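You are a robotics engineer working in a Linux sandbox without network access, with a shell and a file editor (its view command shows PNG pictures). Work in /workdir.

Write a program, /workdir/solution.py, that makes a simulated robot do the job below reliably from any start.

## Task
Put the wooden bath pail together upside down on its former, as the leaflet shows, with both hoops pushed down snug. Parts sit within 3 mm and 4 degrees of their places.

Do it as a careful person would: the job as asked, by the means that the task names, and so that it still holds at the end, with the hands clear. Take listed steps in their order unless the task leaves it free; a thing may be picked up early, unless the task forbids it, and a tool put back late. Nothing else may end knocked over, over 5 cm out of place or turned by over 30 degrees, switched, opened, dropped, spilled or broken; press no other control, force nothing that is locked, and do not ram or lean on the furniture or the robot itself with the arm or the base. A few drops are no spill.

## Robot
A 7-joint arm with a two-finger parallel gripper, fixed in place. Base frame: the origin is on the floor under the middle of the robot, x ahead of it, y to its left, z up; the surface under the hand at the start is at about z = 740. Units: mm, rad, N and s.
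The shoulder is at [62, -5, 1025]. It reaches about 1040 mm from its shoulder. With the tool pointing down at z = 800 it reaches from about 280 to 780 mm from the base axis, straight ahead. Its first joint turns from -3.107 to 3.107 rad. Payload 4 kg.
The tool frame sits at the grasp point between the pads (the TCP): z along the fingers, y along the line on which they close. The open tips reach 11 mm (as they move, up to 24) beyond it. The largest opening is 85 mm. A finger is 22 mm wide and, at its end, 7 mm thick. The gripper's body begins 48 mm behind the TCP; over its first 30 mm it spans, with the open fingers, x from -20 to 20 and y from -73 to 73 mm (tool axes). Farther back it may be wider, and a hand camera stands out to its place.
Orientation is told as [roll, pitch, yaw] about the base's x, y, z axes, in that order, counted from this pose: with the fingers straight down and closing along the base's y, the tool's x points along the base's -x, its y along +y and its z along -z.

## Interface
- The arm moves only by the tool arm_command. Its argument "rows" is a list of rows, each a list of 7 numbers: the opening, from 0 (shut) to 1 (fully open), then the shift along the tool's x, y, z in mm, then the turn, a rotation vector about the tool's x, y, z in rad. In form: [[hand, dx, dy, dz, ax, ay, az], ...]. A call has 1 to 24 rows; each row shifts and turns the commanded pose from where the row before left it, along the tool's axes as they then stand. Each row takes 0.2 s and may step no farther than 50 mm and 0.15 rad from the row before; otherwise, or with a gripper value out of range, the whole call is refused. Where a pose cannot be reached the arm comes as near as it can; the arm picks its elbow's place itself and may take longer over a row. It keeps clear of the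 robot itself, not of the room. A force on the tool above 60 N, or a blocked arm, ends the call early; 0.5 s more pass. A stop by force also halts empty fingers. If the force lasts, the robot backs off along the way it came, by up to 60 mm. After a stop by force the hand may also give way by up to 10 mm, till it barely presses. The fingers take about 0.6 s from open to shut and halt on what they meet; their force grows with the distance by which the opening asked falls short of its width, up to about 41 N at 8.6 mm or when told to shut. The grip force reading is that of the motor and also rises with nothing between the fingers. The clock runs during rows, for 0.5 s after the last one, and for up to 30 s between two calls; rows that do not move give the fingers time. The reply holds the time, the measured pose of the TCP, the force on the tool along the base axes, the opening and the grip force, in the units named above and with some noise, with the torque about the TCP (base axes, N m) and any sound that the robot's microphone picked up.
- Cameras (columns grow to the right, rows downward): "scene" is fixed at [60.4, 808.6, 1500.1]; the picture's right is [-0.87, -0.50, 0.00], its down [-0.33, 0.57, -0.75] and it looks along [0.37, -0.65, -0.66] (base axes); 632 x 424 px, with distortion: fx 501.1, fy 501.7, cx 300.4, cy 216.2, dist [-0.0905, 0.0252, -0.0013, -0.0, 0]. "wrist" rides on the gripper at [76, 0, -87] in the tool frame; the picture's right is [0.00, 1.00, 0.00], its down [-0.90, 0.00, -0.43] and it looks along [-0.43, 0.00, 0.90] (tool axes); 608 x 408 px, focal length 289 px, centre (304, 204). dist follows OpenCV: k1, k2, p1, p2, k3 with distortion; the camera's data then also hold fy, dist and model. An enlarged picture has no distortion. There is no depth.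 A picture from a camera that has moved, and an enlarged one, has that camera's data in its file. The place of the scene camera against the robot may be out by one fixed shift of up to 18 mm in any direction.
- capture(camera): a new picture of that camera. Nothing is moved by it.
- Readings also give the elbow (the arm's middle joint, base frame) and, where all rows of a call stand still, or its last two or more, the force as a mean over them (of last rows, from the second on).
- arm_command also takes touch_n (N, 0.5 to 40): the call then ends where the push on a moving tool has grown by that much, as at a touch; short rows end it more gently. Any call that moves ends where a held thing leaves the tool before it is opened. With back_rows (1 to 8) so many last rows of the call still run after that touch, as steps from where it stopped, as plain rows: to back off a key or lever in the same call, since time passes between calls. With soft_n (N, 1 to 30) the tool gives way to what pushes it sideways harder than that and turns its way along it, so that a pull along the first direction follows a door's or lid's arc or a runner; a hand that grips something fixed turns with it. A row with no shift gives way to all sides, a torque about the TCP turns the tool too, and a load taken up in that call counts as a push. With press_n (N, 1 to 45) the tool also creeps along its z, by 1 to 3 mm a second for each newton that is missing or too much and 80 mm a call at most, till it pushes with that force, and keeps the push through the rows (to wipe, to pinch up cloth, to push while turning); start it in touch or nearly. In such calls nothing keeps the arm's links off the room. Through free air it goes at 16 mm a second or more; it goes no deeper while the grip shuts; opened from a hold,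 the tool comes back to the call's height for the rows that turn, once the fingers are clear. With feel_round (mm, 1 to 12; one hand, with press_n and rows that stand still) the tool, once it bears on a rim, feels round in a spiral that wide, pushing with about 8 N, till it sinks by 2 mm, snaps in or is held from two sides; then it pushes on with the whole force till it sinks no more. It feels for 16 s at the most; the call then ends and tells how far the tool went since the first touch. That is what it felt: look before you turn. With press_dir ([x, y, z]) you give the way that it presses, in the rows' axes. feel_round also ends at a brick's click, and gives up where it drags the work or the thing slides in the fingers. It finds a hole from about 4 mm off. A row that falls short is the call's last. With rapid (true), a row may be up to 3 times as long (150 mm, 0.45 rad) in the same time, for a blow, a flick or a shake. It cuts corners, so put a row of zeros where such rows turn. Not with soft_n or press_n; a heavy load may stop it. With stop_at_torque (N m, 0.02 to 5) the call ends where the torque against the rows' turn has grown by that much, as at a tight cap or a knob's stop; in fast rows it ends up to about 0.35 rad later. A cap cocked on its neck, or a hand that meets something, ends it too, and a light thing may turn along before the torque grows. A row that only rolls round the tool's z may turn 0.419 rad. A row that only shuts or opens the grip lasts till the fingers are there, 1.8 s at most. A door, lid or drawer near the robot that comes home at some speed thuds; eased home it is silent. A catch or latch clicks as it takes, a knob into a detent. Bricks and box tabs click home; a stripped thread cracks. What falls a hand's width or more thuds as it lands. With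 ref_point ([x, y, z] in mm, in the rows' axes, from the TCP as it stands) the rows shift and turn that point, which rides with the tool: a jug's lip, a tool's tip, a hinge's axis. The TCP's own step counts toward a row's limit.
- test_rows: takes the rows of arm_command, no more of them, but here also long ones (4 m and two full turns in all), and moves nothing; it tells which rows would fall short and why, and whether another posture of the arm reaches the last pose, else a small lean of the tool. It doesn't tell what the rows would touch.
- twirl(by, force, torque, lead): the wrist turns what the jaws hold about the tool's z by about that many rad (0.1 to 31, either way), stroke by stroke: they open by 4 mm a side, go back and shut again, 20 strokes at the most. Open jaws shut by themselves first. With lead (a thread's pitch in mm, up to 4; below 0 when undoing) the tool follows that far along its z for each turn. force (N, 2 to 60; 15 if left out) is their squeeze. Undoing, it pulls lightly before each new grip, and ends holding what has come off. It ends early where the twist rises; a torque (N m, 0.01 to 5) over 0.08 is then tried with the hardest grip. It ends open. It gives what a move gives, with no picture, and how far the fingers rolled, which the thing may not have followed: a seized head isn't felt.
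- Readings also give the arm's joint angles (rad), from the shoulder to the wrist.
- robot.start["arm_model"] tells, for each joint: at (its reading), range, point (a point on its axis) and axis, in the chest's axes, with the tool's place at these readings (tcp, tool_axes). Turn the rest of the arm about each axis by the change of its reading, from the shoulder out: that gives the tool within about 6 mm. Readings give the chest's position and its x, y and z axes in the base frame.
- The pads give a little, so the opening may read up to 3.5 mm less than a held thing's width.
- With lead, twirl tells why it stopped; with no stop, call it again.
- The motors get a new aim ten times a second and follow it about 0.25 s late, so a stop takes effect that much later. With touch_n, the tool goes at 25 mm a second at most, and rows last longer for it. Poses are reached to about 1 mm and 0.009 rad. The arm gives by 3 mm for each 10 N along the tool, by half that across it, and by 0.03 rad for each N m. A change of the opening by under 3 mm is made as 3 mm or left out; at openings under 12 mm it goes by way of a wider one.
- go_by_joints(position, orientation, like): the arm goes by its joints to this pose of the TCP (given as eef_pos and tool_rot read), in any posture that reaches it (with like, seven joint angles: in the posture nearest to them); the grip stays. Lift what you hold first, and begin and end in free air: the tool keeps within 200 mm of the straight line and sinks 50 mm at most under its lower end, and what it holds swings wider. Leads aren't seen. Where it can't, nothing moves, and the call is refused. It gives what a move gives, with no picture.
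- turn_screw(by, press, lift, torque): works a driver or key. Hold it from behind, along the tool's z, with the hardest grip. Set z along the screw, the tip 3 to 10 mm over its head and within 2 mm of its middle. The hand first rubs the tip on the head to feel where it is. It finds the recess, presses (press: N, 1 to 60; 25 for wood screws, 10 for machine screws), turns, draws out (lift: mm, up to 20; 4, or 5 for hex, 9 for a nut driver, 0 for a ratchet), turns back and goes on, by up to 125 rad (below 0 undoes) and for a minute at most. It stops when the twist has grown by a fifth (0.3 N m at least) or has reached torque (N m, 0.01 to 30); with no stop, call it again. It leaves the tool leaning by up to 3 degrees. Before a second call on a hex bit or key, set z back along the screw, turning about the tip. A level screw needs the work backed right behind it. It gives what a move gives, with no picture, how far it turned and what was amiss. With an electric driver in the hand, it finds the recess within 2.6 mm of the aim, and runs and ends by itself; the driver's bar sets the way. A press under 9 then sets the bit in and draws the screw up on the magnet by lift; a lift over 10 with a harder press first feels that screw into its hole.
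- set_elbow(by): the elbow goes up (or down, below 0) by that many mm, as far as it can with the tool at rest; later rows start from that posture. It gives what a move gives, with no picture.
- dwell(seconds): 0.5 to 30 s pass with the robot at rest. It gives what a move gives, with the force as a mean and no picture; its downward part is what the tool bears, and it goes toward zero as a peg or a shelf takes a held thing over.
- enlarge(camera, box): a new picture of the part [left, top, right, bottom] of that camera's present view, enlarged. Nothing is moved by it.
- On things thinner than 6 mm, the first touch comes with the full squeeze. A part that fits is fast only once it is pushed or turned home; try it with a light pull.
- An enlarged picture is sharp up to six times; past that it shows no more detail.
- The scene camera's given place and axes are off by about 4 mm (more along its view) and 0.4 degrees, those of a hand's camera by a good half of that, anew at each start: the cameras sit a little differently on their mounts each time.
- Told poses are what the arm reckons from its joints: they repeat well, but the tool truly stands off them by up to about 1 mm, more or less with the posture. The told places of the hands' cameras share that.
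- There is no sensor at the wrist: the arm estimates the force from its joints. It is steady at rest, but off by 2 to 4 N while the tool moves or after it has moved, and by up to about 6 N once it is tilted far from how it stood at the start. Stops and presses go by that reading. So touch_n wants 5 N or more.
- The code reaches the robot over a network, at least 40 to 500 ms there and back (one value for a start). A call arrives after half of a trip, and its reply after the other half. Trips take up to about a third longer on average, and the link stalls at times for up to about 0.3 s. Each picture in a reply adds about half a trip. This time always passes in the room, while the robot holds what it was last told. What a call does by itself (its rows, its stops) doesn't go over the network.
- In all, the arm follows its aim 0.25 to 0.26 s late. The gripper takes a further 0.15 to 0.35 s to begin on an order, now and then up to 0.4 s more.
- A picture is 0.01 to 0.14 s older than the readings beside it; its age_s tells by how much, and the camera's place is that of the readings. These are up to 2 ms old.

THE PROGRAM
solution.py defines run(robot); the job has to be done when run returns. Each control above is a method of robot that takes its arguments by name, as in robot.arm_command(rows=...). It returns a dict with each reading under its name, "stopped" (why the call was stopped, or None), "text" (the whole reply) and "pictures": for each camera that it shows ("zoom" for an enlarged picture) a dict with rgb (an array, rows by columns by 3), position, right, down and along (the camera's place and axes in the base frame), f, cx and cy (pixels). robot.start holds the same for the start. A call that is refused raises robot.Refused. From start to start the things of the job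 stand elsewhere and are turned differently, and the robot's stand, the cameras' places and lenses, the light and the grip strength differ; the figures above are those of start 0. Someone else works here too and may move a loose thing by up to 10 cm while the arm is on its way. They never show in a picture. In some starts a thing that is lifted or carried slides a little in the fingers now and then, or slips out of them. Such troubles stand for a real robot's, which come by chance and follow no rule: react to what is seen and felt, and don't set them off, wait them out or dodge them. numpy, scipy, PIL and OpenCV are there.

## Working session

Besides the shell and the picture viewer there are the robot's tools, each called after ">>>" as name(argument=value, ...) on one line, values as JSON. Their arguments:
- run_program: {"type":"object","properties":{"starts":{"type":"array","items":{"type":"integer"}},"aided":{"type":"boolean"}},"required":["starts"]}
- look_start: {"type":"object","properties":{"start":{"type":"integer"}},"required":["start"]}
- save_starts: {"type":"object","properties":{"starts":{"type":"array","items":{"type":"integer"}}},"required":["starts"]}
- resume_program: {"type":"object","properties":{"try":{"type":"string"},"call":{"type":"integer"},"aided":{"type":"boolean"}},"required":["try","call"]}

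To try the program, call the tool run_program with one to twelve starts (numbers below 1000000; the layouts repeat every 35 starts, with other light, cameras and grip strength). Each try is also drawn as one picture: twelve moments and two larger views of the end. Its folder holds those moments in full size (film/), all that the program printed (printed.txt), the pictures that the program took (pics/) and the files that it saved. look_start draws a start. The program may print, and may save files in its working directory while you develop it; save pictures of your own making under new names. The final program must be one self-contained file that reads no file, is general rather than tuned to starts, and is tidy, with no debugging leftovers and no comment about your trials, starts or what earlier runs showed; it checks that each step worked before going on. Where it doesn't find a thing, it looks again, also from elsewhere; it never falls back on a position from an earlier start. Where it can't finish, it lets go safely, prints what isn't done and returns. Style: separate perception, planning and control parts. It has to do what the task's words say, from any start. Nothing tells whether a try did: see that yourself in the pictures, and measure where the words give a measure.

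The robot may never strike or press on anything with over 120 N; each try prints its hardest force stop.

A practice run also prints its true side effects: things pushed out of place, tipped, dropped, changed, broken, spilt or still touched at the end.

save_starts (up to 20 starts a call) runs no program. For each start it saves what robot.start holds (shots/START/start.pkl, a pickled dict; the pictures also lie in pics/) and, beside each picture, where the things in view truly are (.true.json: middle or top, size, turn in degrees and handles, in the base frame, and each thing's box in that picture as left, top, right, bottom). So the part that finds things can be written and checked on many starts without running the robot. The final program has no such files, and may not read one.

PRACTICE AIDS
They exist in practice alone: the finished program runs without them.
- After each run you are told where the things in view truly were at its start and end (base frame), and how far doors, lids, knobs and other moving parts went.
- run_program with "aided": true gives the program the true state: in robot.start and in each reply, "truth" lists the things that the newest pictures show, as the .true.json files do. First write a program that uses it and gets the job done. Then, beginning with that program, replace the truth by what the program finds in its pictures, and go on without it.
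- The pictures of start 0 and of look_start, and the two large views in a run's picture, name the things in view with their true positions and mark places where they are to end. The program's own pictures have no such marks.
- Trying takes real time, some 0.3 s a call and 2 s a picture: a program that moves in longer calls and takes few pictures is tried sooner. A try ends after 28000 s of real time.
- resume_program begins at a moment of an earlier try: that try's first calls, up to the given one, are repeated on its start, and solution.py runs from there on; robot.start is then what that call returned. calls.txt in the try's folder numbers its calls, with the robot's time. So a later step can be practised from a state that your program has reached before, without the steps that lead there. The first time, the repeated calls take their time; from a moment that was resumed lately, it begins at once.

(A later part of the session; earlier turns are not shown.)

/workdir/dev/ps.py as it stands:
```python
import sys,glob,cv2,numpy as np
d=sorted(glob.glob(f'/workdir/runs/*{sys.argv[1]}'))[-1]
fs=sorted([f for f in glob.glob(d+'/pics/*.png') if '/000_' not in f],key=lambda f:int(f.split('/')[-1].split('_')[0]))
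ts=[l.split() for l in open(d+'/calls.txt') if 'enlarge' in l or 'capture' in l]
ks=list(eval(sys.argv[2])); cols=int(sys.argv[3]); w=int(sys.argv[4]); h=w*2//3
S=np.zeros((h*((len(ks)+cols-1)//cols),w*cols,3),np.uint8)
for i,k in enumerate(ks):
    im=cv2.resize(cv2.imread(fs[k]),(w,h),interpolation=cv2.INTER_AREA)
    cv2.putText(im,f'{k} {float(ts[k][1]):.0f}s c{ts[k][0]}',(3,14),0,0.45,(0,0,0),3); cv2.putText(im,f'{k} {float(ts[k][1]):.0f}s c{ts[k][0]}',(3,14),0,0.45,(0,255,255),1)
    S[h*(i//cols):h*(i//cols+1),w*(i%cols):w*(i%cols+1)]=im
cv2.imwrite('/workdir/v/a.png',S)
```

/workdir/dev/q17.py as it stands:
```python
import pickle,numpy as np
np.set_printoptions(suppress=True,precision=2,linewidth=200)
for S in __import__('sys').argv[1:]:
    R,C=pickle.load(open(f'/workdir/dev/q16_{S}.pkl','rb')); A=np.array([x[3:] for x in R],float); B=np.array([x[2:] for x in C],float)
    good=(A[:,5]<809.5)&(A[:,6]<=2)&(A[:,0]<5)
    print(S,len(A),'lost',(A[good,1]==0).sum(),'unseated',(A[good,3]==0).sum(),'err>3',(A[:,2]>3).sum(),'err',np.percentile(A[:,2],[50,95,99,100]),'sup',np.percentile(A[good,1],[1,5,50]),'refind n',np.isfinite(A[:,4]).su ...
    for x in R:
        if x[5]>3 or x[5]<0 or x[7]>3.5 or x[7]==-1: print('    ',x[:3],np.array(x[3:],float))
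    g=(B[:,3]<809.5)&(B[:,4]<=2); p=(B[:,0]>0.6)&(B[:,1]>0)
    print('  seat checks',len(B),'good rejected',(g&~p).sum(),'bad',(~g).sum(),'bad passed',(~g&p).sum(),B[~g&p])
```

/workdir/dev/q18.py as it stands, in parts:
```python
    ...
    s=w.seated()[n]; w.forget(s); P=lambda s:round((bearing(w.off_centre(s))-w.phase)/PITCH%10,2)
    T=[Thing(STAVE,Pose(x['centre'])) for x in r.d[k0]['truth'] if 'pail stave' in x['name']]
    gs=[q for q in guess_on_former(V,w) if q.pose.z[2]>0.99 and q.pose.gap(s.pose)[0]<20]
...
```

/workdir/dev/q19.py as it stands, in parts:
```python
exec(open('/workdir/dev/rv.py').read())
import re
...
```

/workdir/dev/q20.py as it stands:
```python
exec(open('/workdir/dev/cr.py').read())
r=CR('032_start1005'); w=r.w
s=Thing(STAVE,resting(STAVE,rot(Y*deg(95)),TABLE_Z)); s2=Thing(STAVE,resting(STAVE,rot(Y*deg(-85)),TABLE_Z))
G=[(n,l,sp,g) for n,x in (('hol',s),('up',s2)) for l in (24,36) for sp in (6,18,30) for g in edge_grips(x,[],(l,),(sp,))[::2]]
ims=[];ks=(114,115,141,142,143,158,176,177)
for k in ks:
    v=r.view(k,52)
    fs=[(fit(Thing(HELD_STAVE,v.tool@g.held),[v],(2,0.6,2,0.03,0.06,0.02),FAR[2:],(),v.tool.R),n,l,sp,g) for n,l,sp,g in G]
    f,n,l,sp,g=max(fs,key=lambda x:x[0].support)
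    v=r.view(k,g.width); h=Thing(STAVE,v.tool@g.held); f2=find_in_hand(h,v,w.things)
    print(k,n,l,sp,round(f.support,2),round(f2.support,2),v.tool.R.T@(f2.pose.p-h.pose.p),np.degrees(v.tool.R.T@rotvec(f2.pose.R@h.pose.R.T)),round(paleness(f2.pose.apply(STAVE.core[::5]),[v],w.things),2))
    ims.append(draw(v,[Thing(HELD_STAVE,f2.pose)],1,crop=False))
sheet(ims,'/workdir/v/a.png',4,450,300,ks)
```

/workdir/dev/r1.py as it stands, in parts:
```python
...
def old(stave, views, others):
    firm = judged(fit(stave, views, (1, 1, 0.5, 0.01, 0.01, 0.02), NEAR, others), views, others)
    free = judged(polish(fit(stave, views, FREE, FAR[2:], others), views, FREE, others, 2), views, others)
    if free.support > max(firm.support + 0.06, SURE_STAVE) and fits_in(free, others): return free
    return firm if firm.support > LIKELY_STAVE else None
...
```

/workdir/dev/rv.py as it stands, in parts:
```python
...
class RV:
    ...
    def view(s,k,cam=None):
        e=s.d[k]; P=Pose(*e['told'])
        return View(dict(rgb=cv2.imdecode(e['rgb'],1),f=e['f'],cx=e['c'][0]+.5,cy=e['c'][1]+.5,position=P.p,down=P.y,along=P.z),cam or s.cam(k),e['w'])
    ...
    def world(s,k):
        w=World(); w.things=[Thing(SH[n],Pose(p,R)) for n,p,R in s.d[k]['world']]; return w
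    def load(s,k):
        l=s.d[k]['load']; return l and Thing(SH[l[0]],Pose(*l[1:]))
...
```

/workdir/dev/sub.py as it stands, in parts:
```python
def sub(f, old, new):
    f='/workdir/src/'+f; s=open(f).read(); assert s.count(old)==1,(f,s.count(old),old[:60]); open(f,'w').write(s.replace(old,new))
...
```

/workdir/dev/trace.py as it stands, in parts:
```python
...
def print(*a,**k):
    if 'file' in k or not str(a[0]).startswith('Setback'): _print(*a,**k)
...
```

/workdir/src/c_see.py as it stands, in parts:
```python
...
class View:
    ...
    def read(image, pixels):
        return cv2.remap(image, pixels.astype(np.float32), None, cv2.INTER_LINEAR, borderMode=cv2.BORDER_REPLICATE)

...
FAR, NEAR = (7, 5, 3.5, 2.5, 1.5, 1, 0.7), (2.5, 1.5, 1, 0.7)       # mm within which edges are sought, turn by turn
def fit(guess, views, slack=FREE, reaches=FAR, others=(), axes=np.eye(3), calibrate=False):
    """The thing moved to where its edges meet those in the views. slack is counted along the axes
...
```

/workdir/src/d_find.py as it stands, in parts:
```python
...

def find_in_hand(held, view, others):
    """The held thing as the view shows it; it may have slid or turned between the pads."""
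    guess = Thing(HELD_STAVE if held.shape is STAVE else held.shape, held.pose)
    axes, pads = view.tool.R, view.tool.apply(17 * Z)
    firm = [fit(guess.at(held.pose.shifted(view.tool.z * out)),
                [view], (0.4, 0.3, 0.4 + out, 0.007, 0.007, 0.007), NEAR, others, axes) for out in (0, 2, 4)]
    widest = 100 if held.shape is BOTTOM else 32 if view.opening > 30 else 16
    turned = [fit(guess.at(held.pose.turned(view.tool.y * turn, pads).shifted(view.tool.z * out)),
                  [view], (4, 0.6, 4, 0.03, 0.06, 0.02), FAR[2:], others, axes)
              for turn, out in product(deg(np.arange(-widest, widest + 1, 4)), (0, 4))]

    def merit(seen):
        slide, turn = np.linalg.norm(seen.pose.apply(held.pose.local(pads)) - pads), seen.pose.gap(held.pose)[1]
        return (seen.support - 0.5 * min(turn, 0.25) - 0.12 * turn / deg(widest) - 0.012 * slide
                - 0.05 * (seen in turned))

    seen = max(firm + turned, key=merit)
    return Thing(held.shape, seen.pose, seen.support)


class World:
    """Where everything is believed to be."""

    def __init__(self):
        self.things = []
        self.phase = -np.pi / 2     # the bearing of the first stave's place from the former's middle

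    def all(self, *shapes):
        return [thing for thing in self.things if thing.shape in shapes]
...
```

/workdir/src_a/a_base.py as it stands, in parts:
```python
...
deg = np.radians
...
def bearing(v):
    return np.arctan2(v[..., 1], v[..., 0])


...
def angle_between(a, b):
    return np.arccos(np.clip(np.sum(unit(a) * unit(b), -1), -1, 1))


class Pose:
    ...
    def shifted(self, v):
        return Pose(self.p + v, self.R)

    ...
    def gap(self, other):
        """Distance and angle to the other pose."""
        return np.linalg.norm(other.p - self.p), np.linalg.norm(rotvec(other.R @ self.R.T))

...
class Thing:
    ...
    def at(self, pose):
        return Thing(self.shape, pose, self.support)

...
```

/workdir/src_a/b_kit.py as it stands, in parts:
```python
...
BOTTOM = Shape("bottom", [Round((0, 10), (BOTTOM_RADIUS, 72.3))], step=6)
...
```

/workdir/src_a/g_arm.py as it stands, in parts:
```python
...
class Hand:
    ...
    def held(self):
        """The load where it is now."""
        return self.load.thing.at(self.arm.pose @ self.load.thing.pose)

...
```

View /workdir/v/a.png

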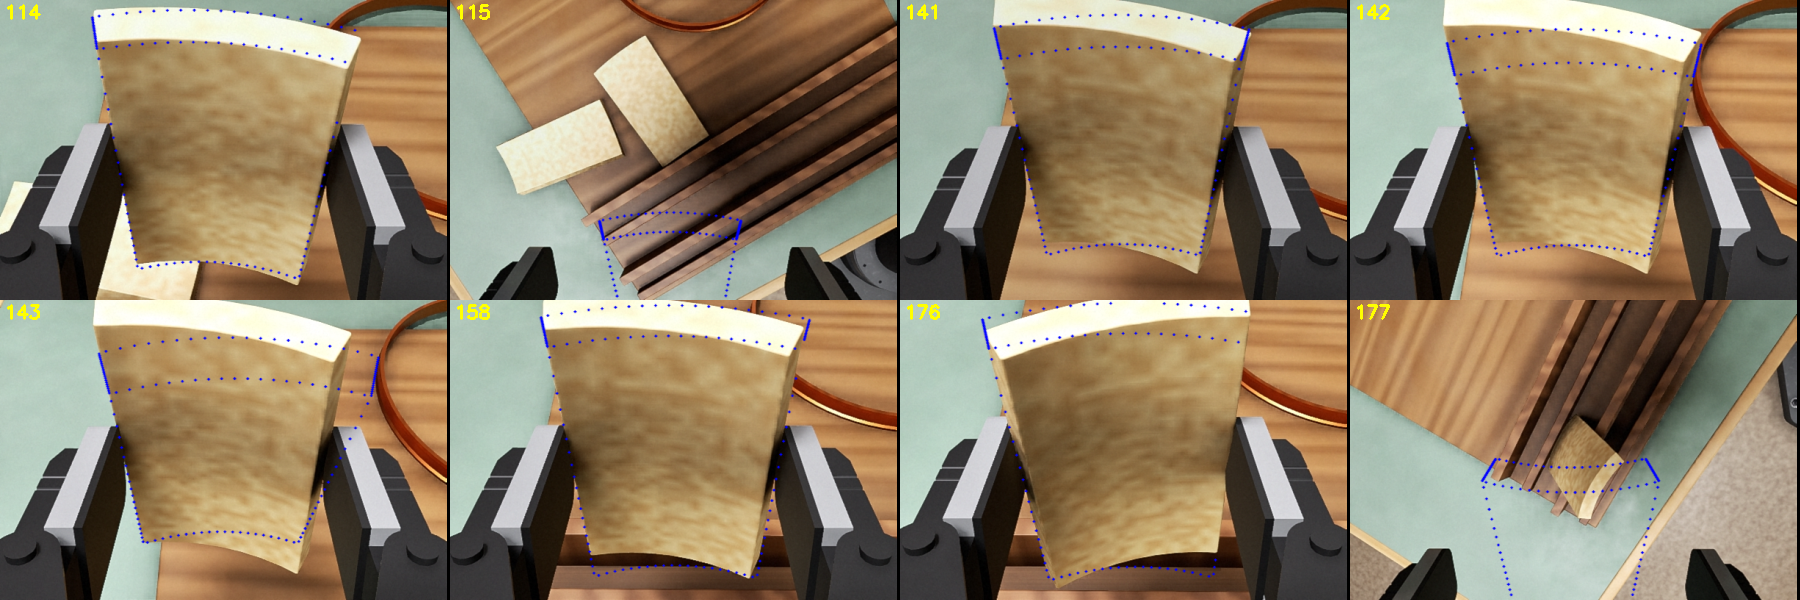

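```bash
cd /workdir && python3 - <<'E'
exec(open('/workdir/dev/sub.py').read())
sub('d_find.py','''    """The held thing as the view shows it; it may have slid or turned between the pads."""
''','''    """The held thing as the view shows it; it may have slid or turned between the pads, and a stave
    that is held by its edges may have rolled."""
''')
sub('d_find.py','''    widest = 100 if held.shape is BOTTOM else 32 if view.opening > 30 else 16
    turned = [fit(guess.at(held.pose.turned(view.tool.y * turn, pads).shifted(view.tool.z * out)),
                  [view], (4, 0.6, 4, 0.03, 0.06, 0.02), FAR[2:], others, axes)
              for turn, out in product(deg(np.arange(-widest, widest + 1, 4)), (0, 4))]
''','''    by_edges = view.opening > 30
    widest = 100 if held.shape is BOTTOM else 32 if by_edges else 16
    rolled = [held.pose.turned(held.pose.z * roll) for roll in deg([0, 7, -7, 14, -14] if by_edges else [0])]
    turned = [fit(guess.at(pose.turned(view.tool.y * turn, pads).shifted(view.tool.z * out)),
                  [view], (4, 0.6, 4, 0.03, 0.06, 0.02), FAR[2:], others, axes)
              for pose, turn, out in product(rolled, deg(np.arange(-widest, widest + 1, 4)), (0, 4))]
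''')
E
python3 dev/q20.py
cat > dev/q21.py <<'E'
exec(open('/workdir/dev/rv.py').read())
new=find_in_hand; old=open('/workdir/src_v7/d_find.py').read(); exec(old[old.index('def find_in_hand'):old.index('class World')]); old=find_in_hand
n=0;tt=0
for d in sorted(glob.glob('/workdir/runs/02[69]_start*')):
    r=RV(d.split('/')[-1])
    for k,e in enumerate(r.d):
        if e['load'] and e['w']>30 and e['f']>350:
            v=r.view(k); l=r.load(k); h=l.at(v.tool@l.pose); w=r.world(k)
            a=old(h,v,w.things); t=time.process_time(); b=new(h,v,w.things); tt+=time.process_time()-t; n+=1
            x=min([x for x in e['truth'] if 'pail stave' in x['name']],key=lambda x:np.linalg.norm(h.pose.p-x['centre']))
            D=lambda s:'s%.2f e%.1f t%.0f y%.0f'%(s.support,np.linalg.norm(s.pose.p-x['centre']),np.degrees(angle_between(s.pose.z,Z)),np.degrees(bearing(s.pose.x)))
            if a.pose.gap(b.pose)[1]>deg(1.5) or b.support<0.55: print(d[-12:],k,D(a),'|',D(b),'| true',x['tilt'],round(x['yaw']),flush=True)
print(n,tt/n)
E
timeout 560 python3 dev/q21.py
```

```text
114 hol 24 6 0.47 0.9 [-0.09 -0.63  1.44] [-6.    0.29  4.16] 0.99
115 hol 24 30 0.28 0.24 [ 0.   -0.14 -0.06] [-0.07  0.04 -0.22] 0.24
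141 hol 36 6 0.42 0.84 [ 0.89 -0.79  3.24] [-10.57 -10.69   5.89] 0.99
142 hol 36 6 0.46 0.84 [ 0.9  -0.78  3.21] [-10.56 -10.69   5.88] 1.0
143 hol 36 6 0.46 0.86 [ 0.91 -0.82  3.2 ] [-10.48 -10.68   5.9 ] 1.0
158 hol 24 6 0.49 0.88 [ 0.58 -0.8   5.42] [-7.56 -0.24  3.46] 0.99
176 hol 24 6 0.46 0.79 [0.57 0.32 1.22] [12.05 -1.72 -5.79] 1.0
177 up 24 6 0.18 0.1 [-0.05  0.03 -0.01] [0.01 0.02 0.03] 0.21
026_start143 82 s0.46 e4.3 t3 y0 | s0.83 e0.6 t2 y-10 | true 3 -10
026_start143 83 s0.45 e2.4 t2 y0 | s0.83 e1.5 t3 y-10 | true 3 -9
026_start143 84 s0.45 e2.7 t2 y-0 | s0.83 e1.4 t3 y-10 | true 3 -10
026_start143 116 s0.64 e1.4 t3 y1 | s0.73 e1.4 t5 y6 | true 3 4
026_start149 137 s0.70 e1.8 t2 y3 | s0.83 e0.5 t3 y-1 | true 4 -1
026_start161 136 s0.62 e1.1 t2 y2 | s0.81 e1.1 t3 y-4 | true 2 -5
/026_start30 87 s0.49 e6.5 t3 y177 | s0.49 e6.5 t3 y177 | true 3 178
029_start161 94 s0.69 e0.5 t1 y3 | s0.84 e0.9 t1 y-2 | true 1 -1
029_start161 111 s0.55 e1.1 t1 y3 | s0.85 e1.4 t1 y-4 | true 2 -4
029_start213 119 s0.69 e2.6 t1 y2 | s0.73 e1.9 t3 y5 | true 1 5
029_start219 62 s0.69 e3.8 t96 y-75 | s0.85 e2.7 t96 y-42 | true 95 -39
029_start231 131 s0.72 e1.2 t4 y6 | s0.86 e1.0 t1 y10 | true 1 10
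029_start243 92 s0.47 e1.5 t2 y2 | s0.70 e0.8 t2 y-10 | true 3 -8
123 1.8994112435040658
```

View /workdir/v/a.png

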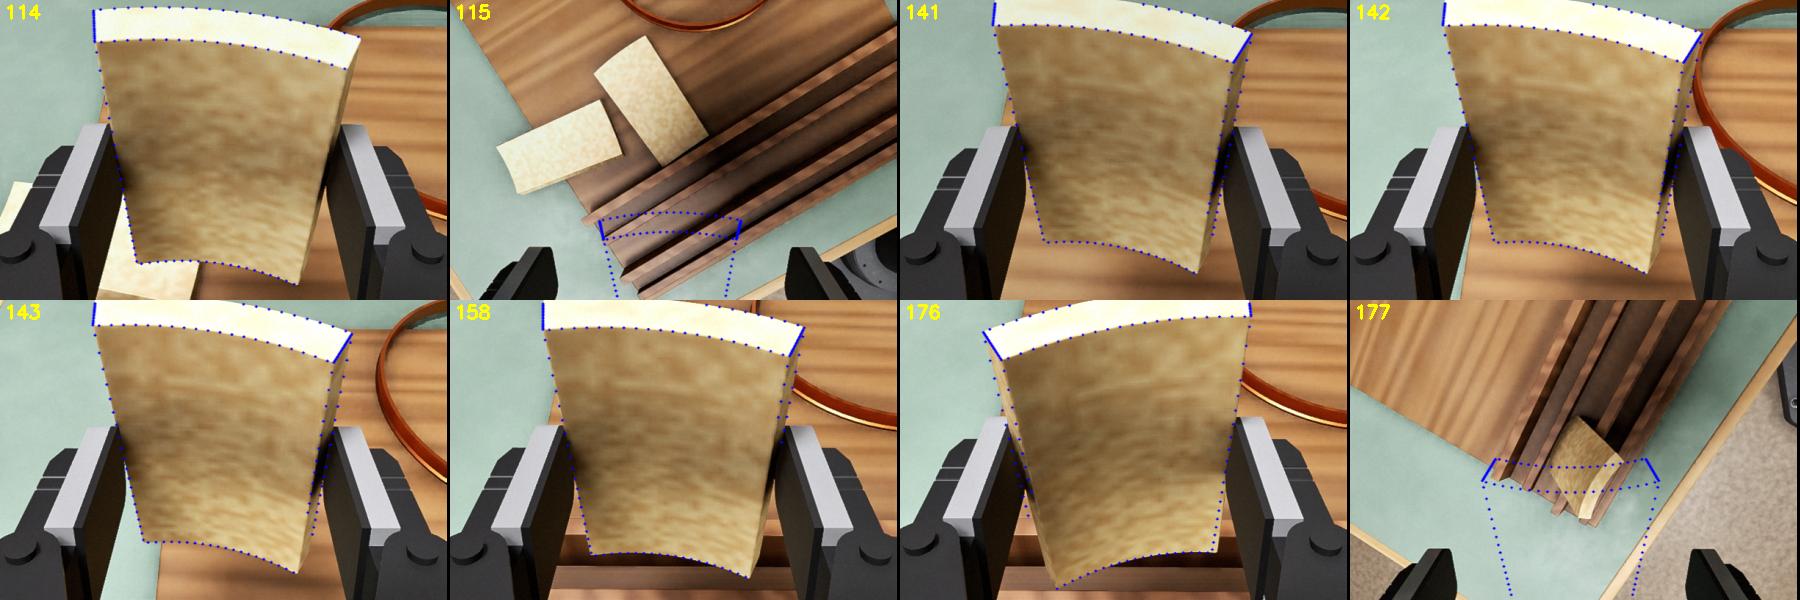

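```bash
cd /workdir && grep -c "enlarge\|capture" runs/032_start1007/calls.txt; python3 dev/ps.py 032_start1007 "range(30,222,2)" 12 160; python3 dev/q17.py src | cut -c1-200; ls -la dev/q16_src.pkl
```

```text
248
src 677 lost 0 unseated 0 err>3 0 err [0.95 2.19 2.63 2.98] sup [0.58 0.67 0.88] refind n 213 miss 1 wrong 8
     ('025_start139', 159, 3) [  0.44   0.81   0.52   1.    20.83 808.     0.  ]
     ('025_start139', 159, 8) [  1.82   0.93   1.21   1.     5.12 808.     0.  ]
     ('026_start111', 100, 3) [  1.16   0.63   1.68   1.    -1.   808.     0.  ]
     ('026_start145', 132, 4) [ 21.49   0.    -1.     0.      nan 808.     0.  ]
     ('026_start161', 191, 6) [  2.48   0.82   2.61   1.     4.45 808.     0.  ]
     ('029_start213', 128, 3) [  0.82   0.67   1.62   1.     3.62 808.     0.  ]
     ('029_start214', 131, 0) [  1.99   0.69   1.35   1.    21.   808.     0.  ]
     ('029_start214', 131, 1) [  2.06   0.74   1.27   1.    21.   808.     0.  ]
     ('029_start214', 131, 4) [  2.21   0.86   1.78   1.     4.29 808.     0.  ]
     ('029_start214', 131, 7) [  1.16   0.9    1.28   1.     3.81 808.     0.  ]
  seat checks 350 good rejected 11 bad 2 bad passed 0 []
-rw-r--r-- 1 agent agent 94443 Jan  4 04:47 dev/q16_src.pkl
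```

View /workdir/v/a.png

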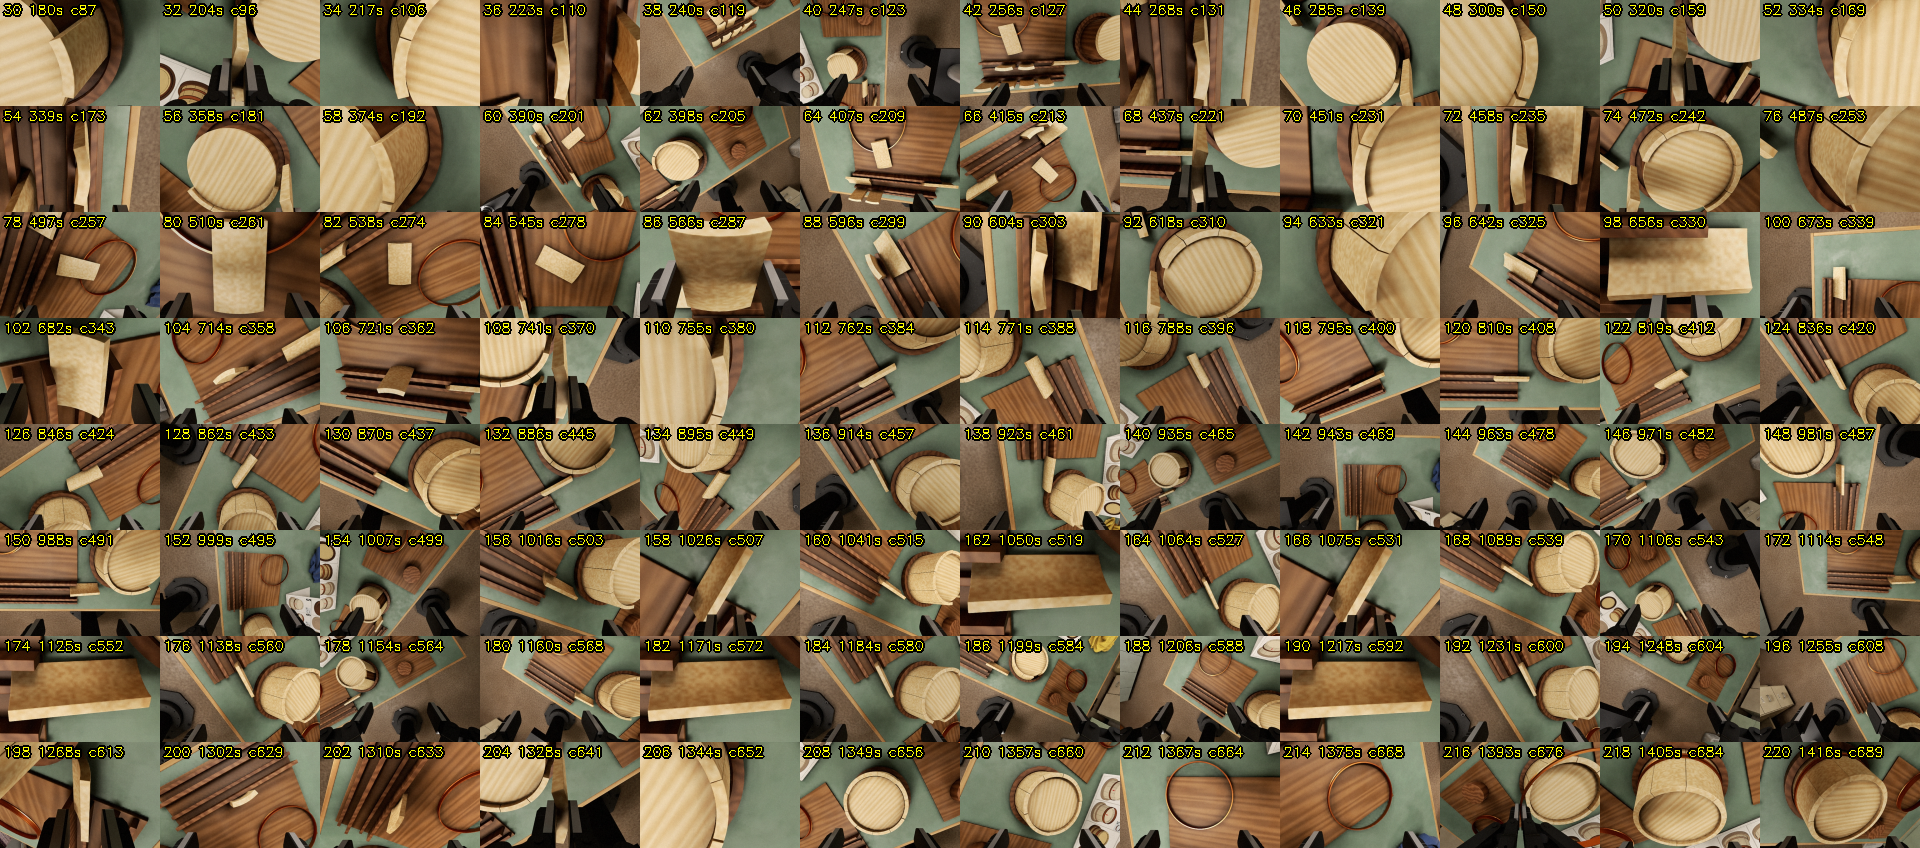

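```bash
cd /workdir && ls -la dev/q16_src.pkl && ps aux | grep q16 | head -3; python3 dev/q17.py src; diff -r src src_v7 | head -150
```

```text
-rw-r--r-- 1 agent agent 94443 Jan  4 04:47 dev/q16_src.pkl
agent     7094  0.0  0.0   4320  2676 ?        S    04:57   0:00 grep q16
src 677 lost 0 unseated 0 err>3 0 err [0.95 2.19 2.63 2.98] sup [0.58 0.67 0.88] refind n 213 miss 1 wrong 8
     ('025_start139', 159, 3) [  0.44   0.81   0.52   1.    20.83 808.     0.  ]
     ('025_start139', 159, 8) [  1.82   0.93   1.21   1.     5.12 808.     0.  ]
     ('026_start111', 100, 3) [  1.16   0.63   1.68   1.    -1.   808.     0.  ]
     ('026_start145', 132, 4) [ 21.49   0.    -1.     0.      nan 808.     0.  ]
     ('026_start161', 191, 6) [  2.48   0.82   2.61   1.     4.45 808.     0.  ]
     ('029_start213', 128, 3) [  0.82   0.67   1.62   1.     3.62 808.     0.  ]
     ('029_start214', 131, 0) [  1.99   0.69   1.35   1.    21.   808.     0.  ]
     ('029_start214', 131, 1) [  2.06   0.74   1.27   1.    21.   808.     0.  ]
     ('029_start214', 131, 4) [  2.21   0.86   1.78   1.     4.29 808.     0.  ]
     ('029_start214', 131, 7) [  1.16   0.9    1.28   1.     3.81 808.     0.  ]
  seat checks 350 good rejected 11 bad 2 bad passed 0 []
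diff -r src/c_see.py src_v7/c_see.py
193,195c193
<     counts = np.where(at_joints(thing, others), 0.25, 1)
<     thing.support = float(np.average(clearness * np.exp(-0.5 * ((offset - J @ step) / (1.4 * noise)) ** 2),
<                                      weights=np.concatenate([counts[shown] for shown in seen])))
---
>     thing.support = float(np.mean(clearness * np.exp(-0.5 * ((offset - J @ step) / (1.4 * noise)) ** 2)))
197,206d194
< 
< 
< def at_joints(thing, others):
<     """Which of the thing's edge points lie against an upright stave; a tight joint hardly shows."""
<     points = thing.pose.apply(thing.shape.edges[:, 0])
<     touching = np.zeros(len(points), bool)
<     for other in others:
<         if other.shape is thing.shape is STAVE and other.pose.z[2] > 0.99:
<             touching |= other.distance(points, 3.0) < 2
<     return touching
diff -r src/d_find.py src_v7/d_find.py
74,75c74
<     """Whether there is room for the thing. An upright stave may have nudged its neighbours aside."""
<     return depth_in(thing, others) < (3.6 if thing.shape is STAVE and thing.pose.z[2] > 0.99 else 2.9)
---
>     return depth_in(thing, others) < 2.9
223,224c222
<     angles = world.phase + deg(np.arange(0, 360, 6))
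<     groove = [Thing(STAVE, world.on_former(STAVE_RADIUS, angle, 50)) for angle in angles]
---
>     groove = [Thing(STAVE, world.on_former(STAVE_RADIUS, angle, 50)) for angle in deg(np.arange(0, 360, 6))]
298,299c296
<     """The held thing as the view shows it; it may have slid or turned between the pads, and a stave
<     that is held by its edges may have rolled."""
---
>     """The held thing as the view shows it; it may have slid or turned between the pads."""
304,307c301,302
<     by_edges = view.opening > 30
<     widest = 100 if held.shape is BOTTOM else 32 if by_edges else 16
<     rolled = [held.pose.turned(held.pose.z * roll) for roll in deg([0, 7, -7, 14, -14] if by_edges else [0])]
<     turned = [fit(guess.at(pose.turned(view.tool.y * turn, pads).shifted(view.tool.z * out)),
---
>     widest = 100 if held.shape is BOTTOM else 32 if view.opening > 30 else 16
>     turned = [fit(guess.at(held.pose.turned(view.tool.y * turn, pads).shifted(view.tool.z * out)),
309c304
<               for pose, turn, out in product(rolled, deg(np.arange(-widest, widest + 1, 4)), (0, 4))]
---
>               for turn, out in product(deg(np.arange(-widest, widest + 1, 4)), (0, 4))]
```

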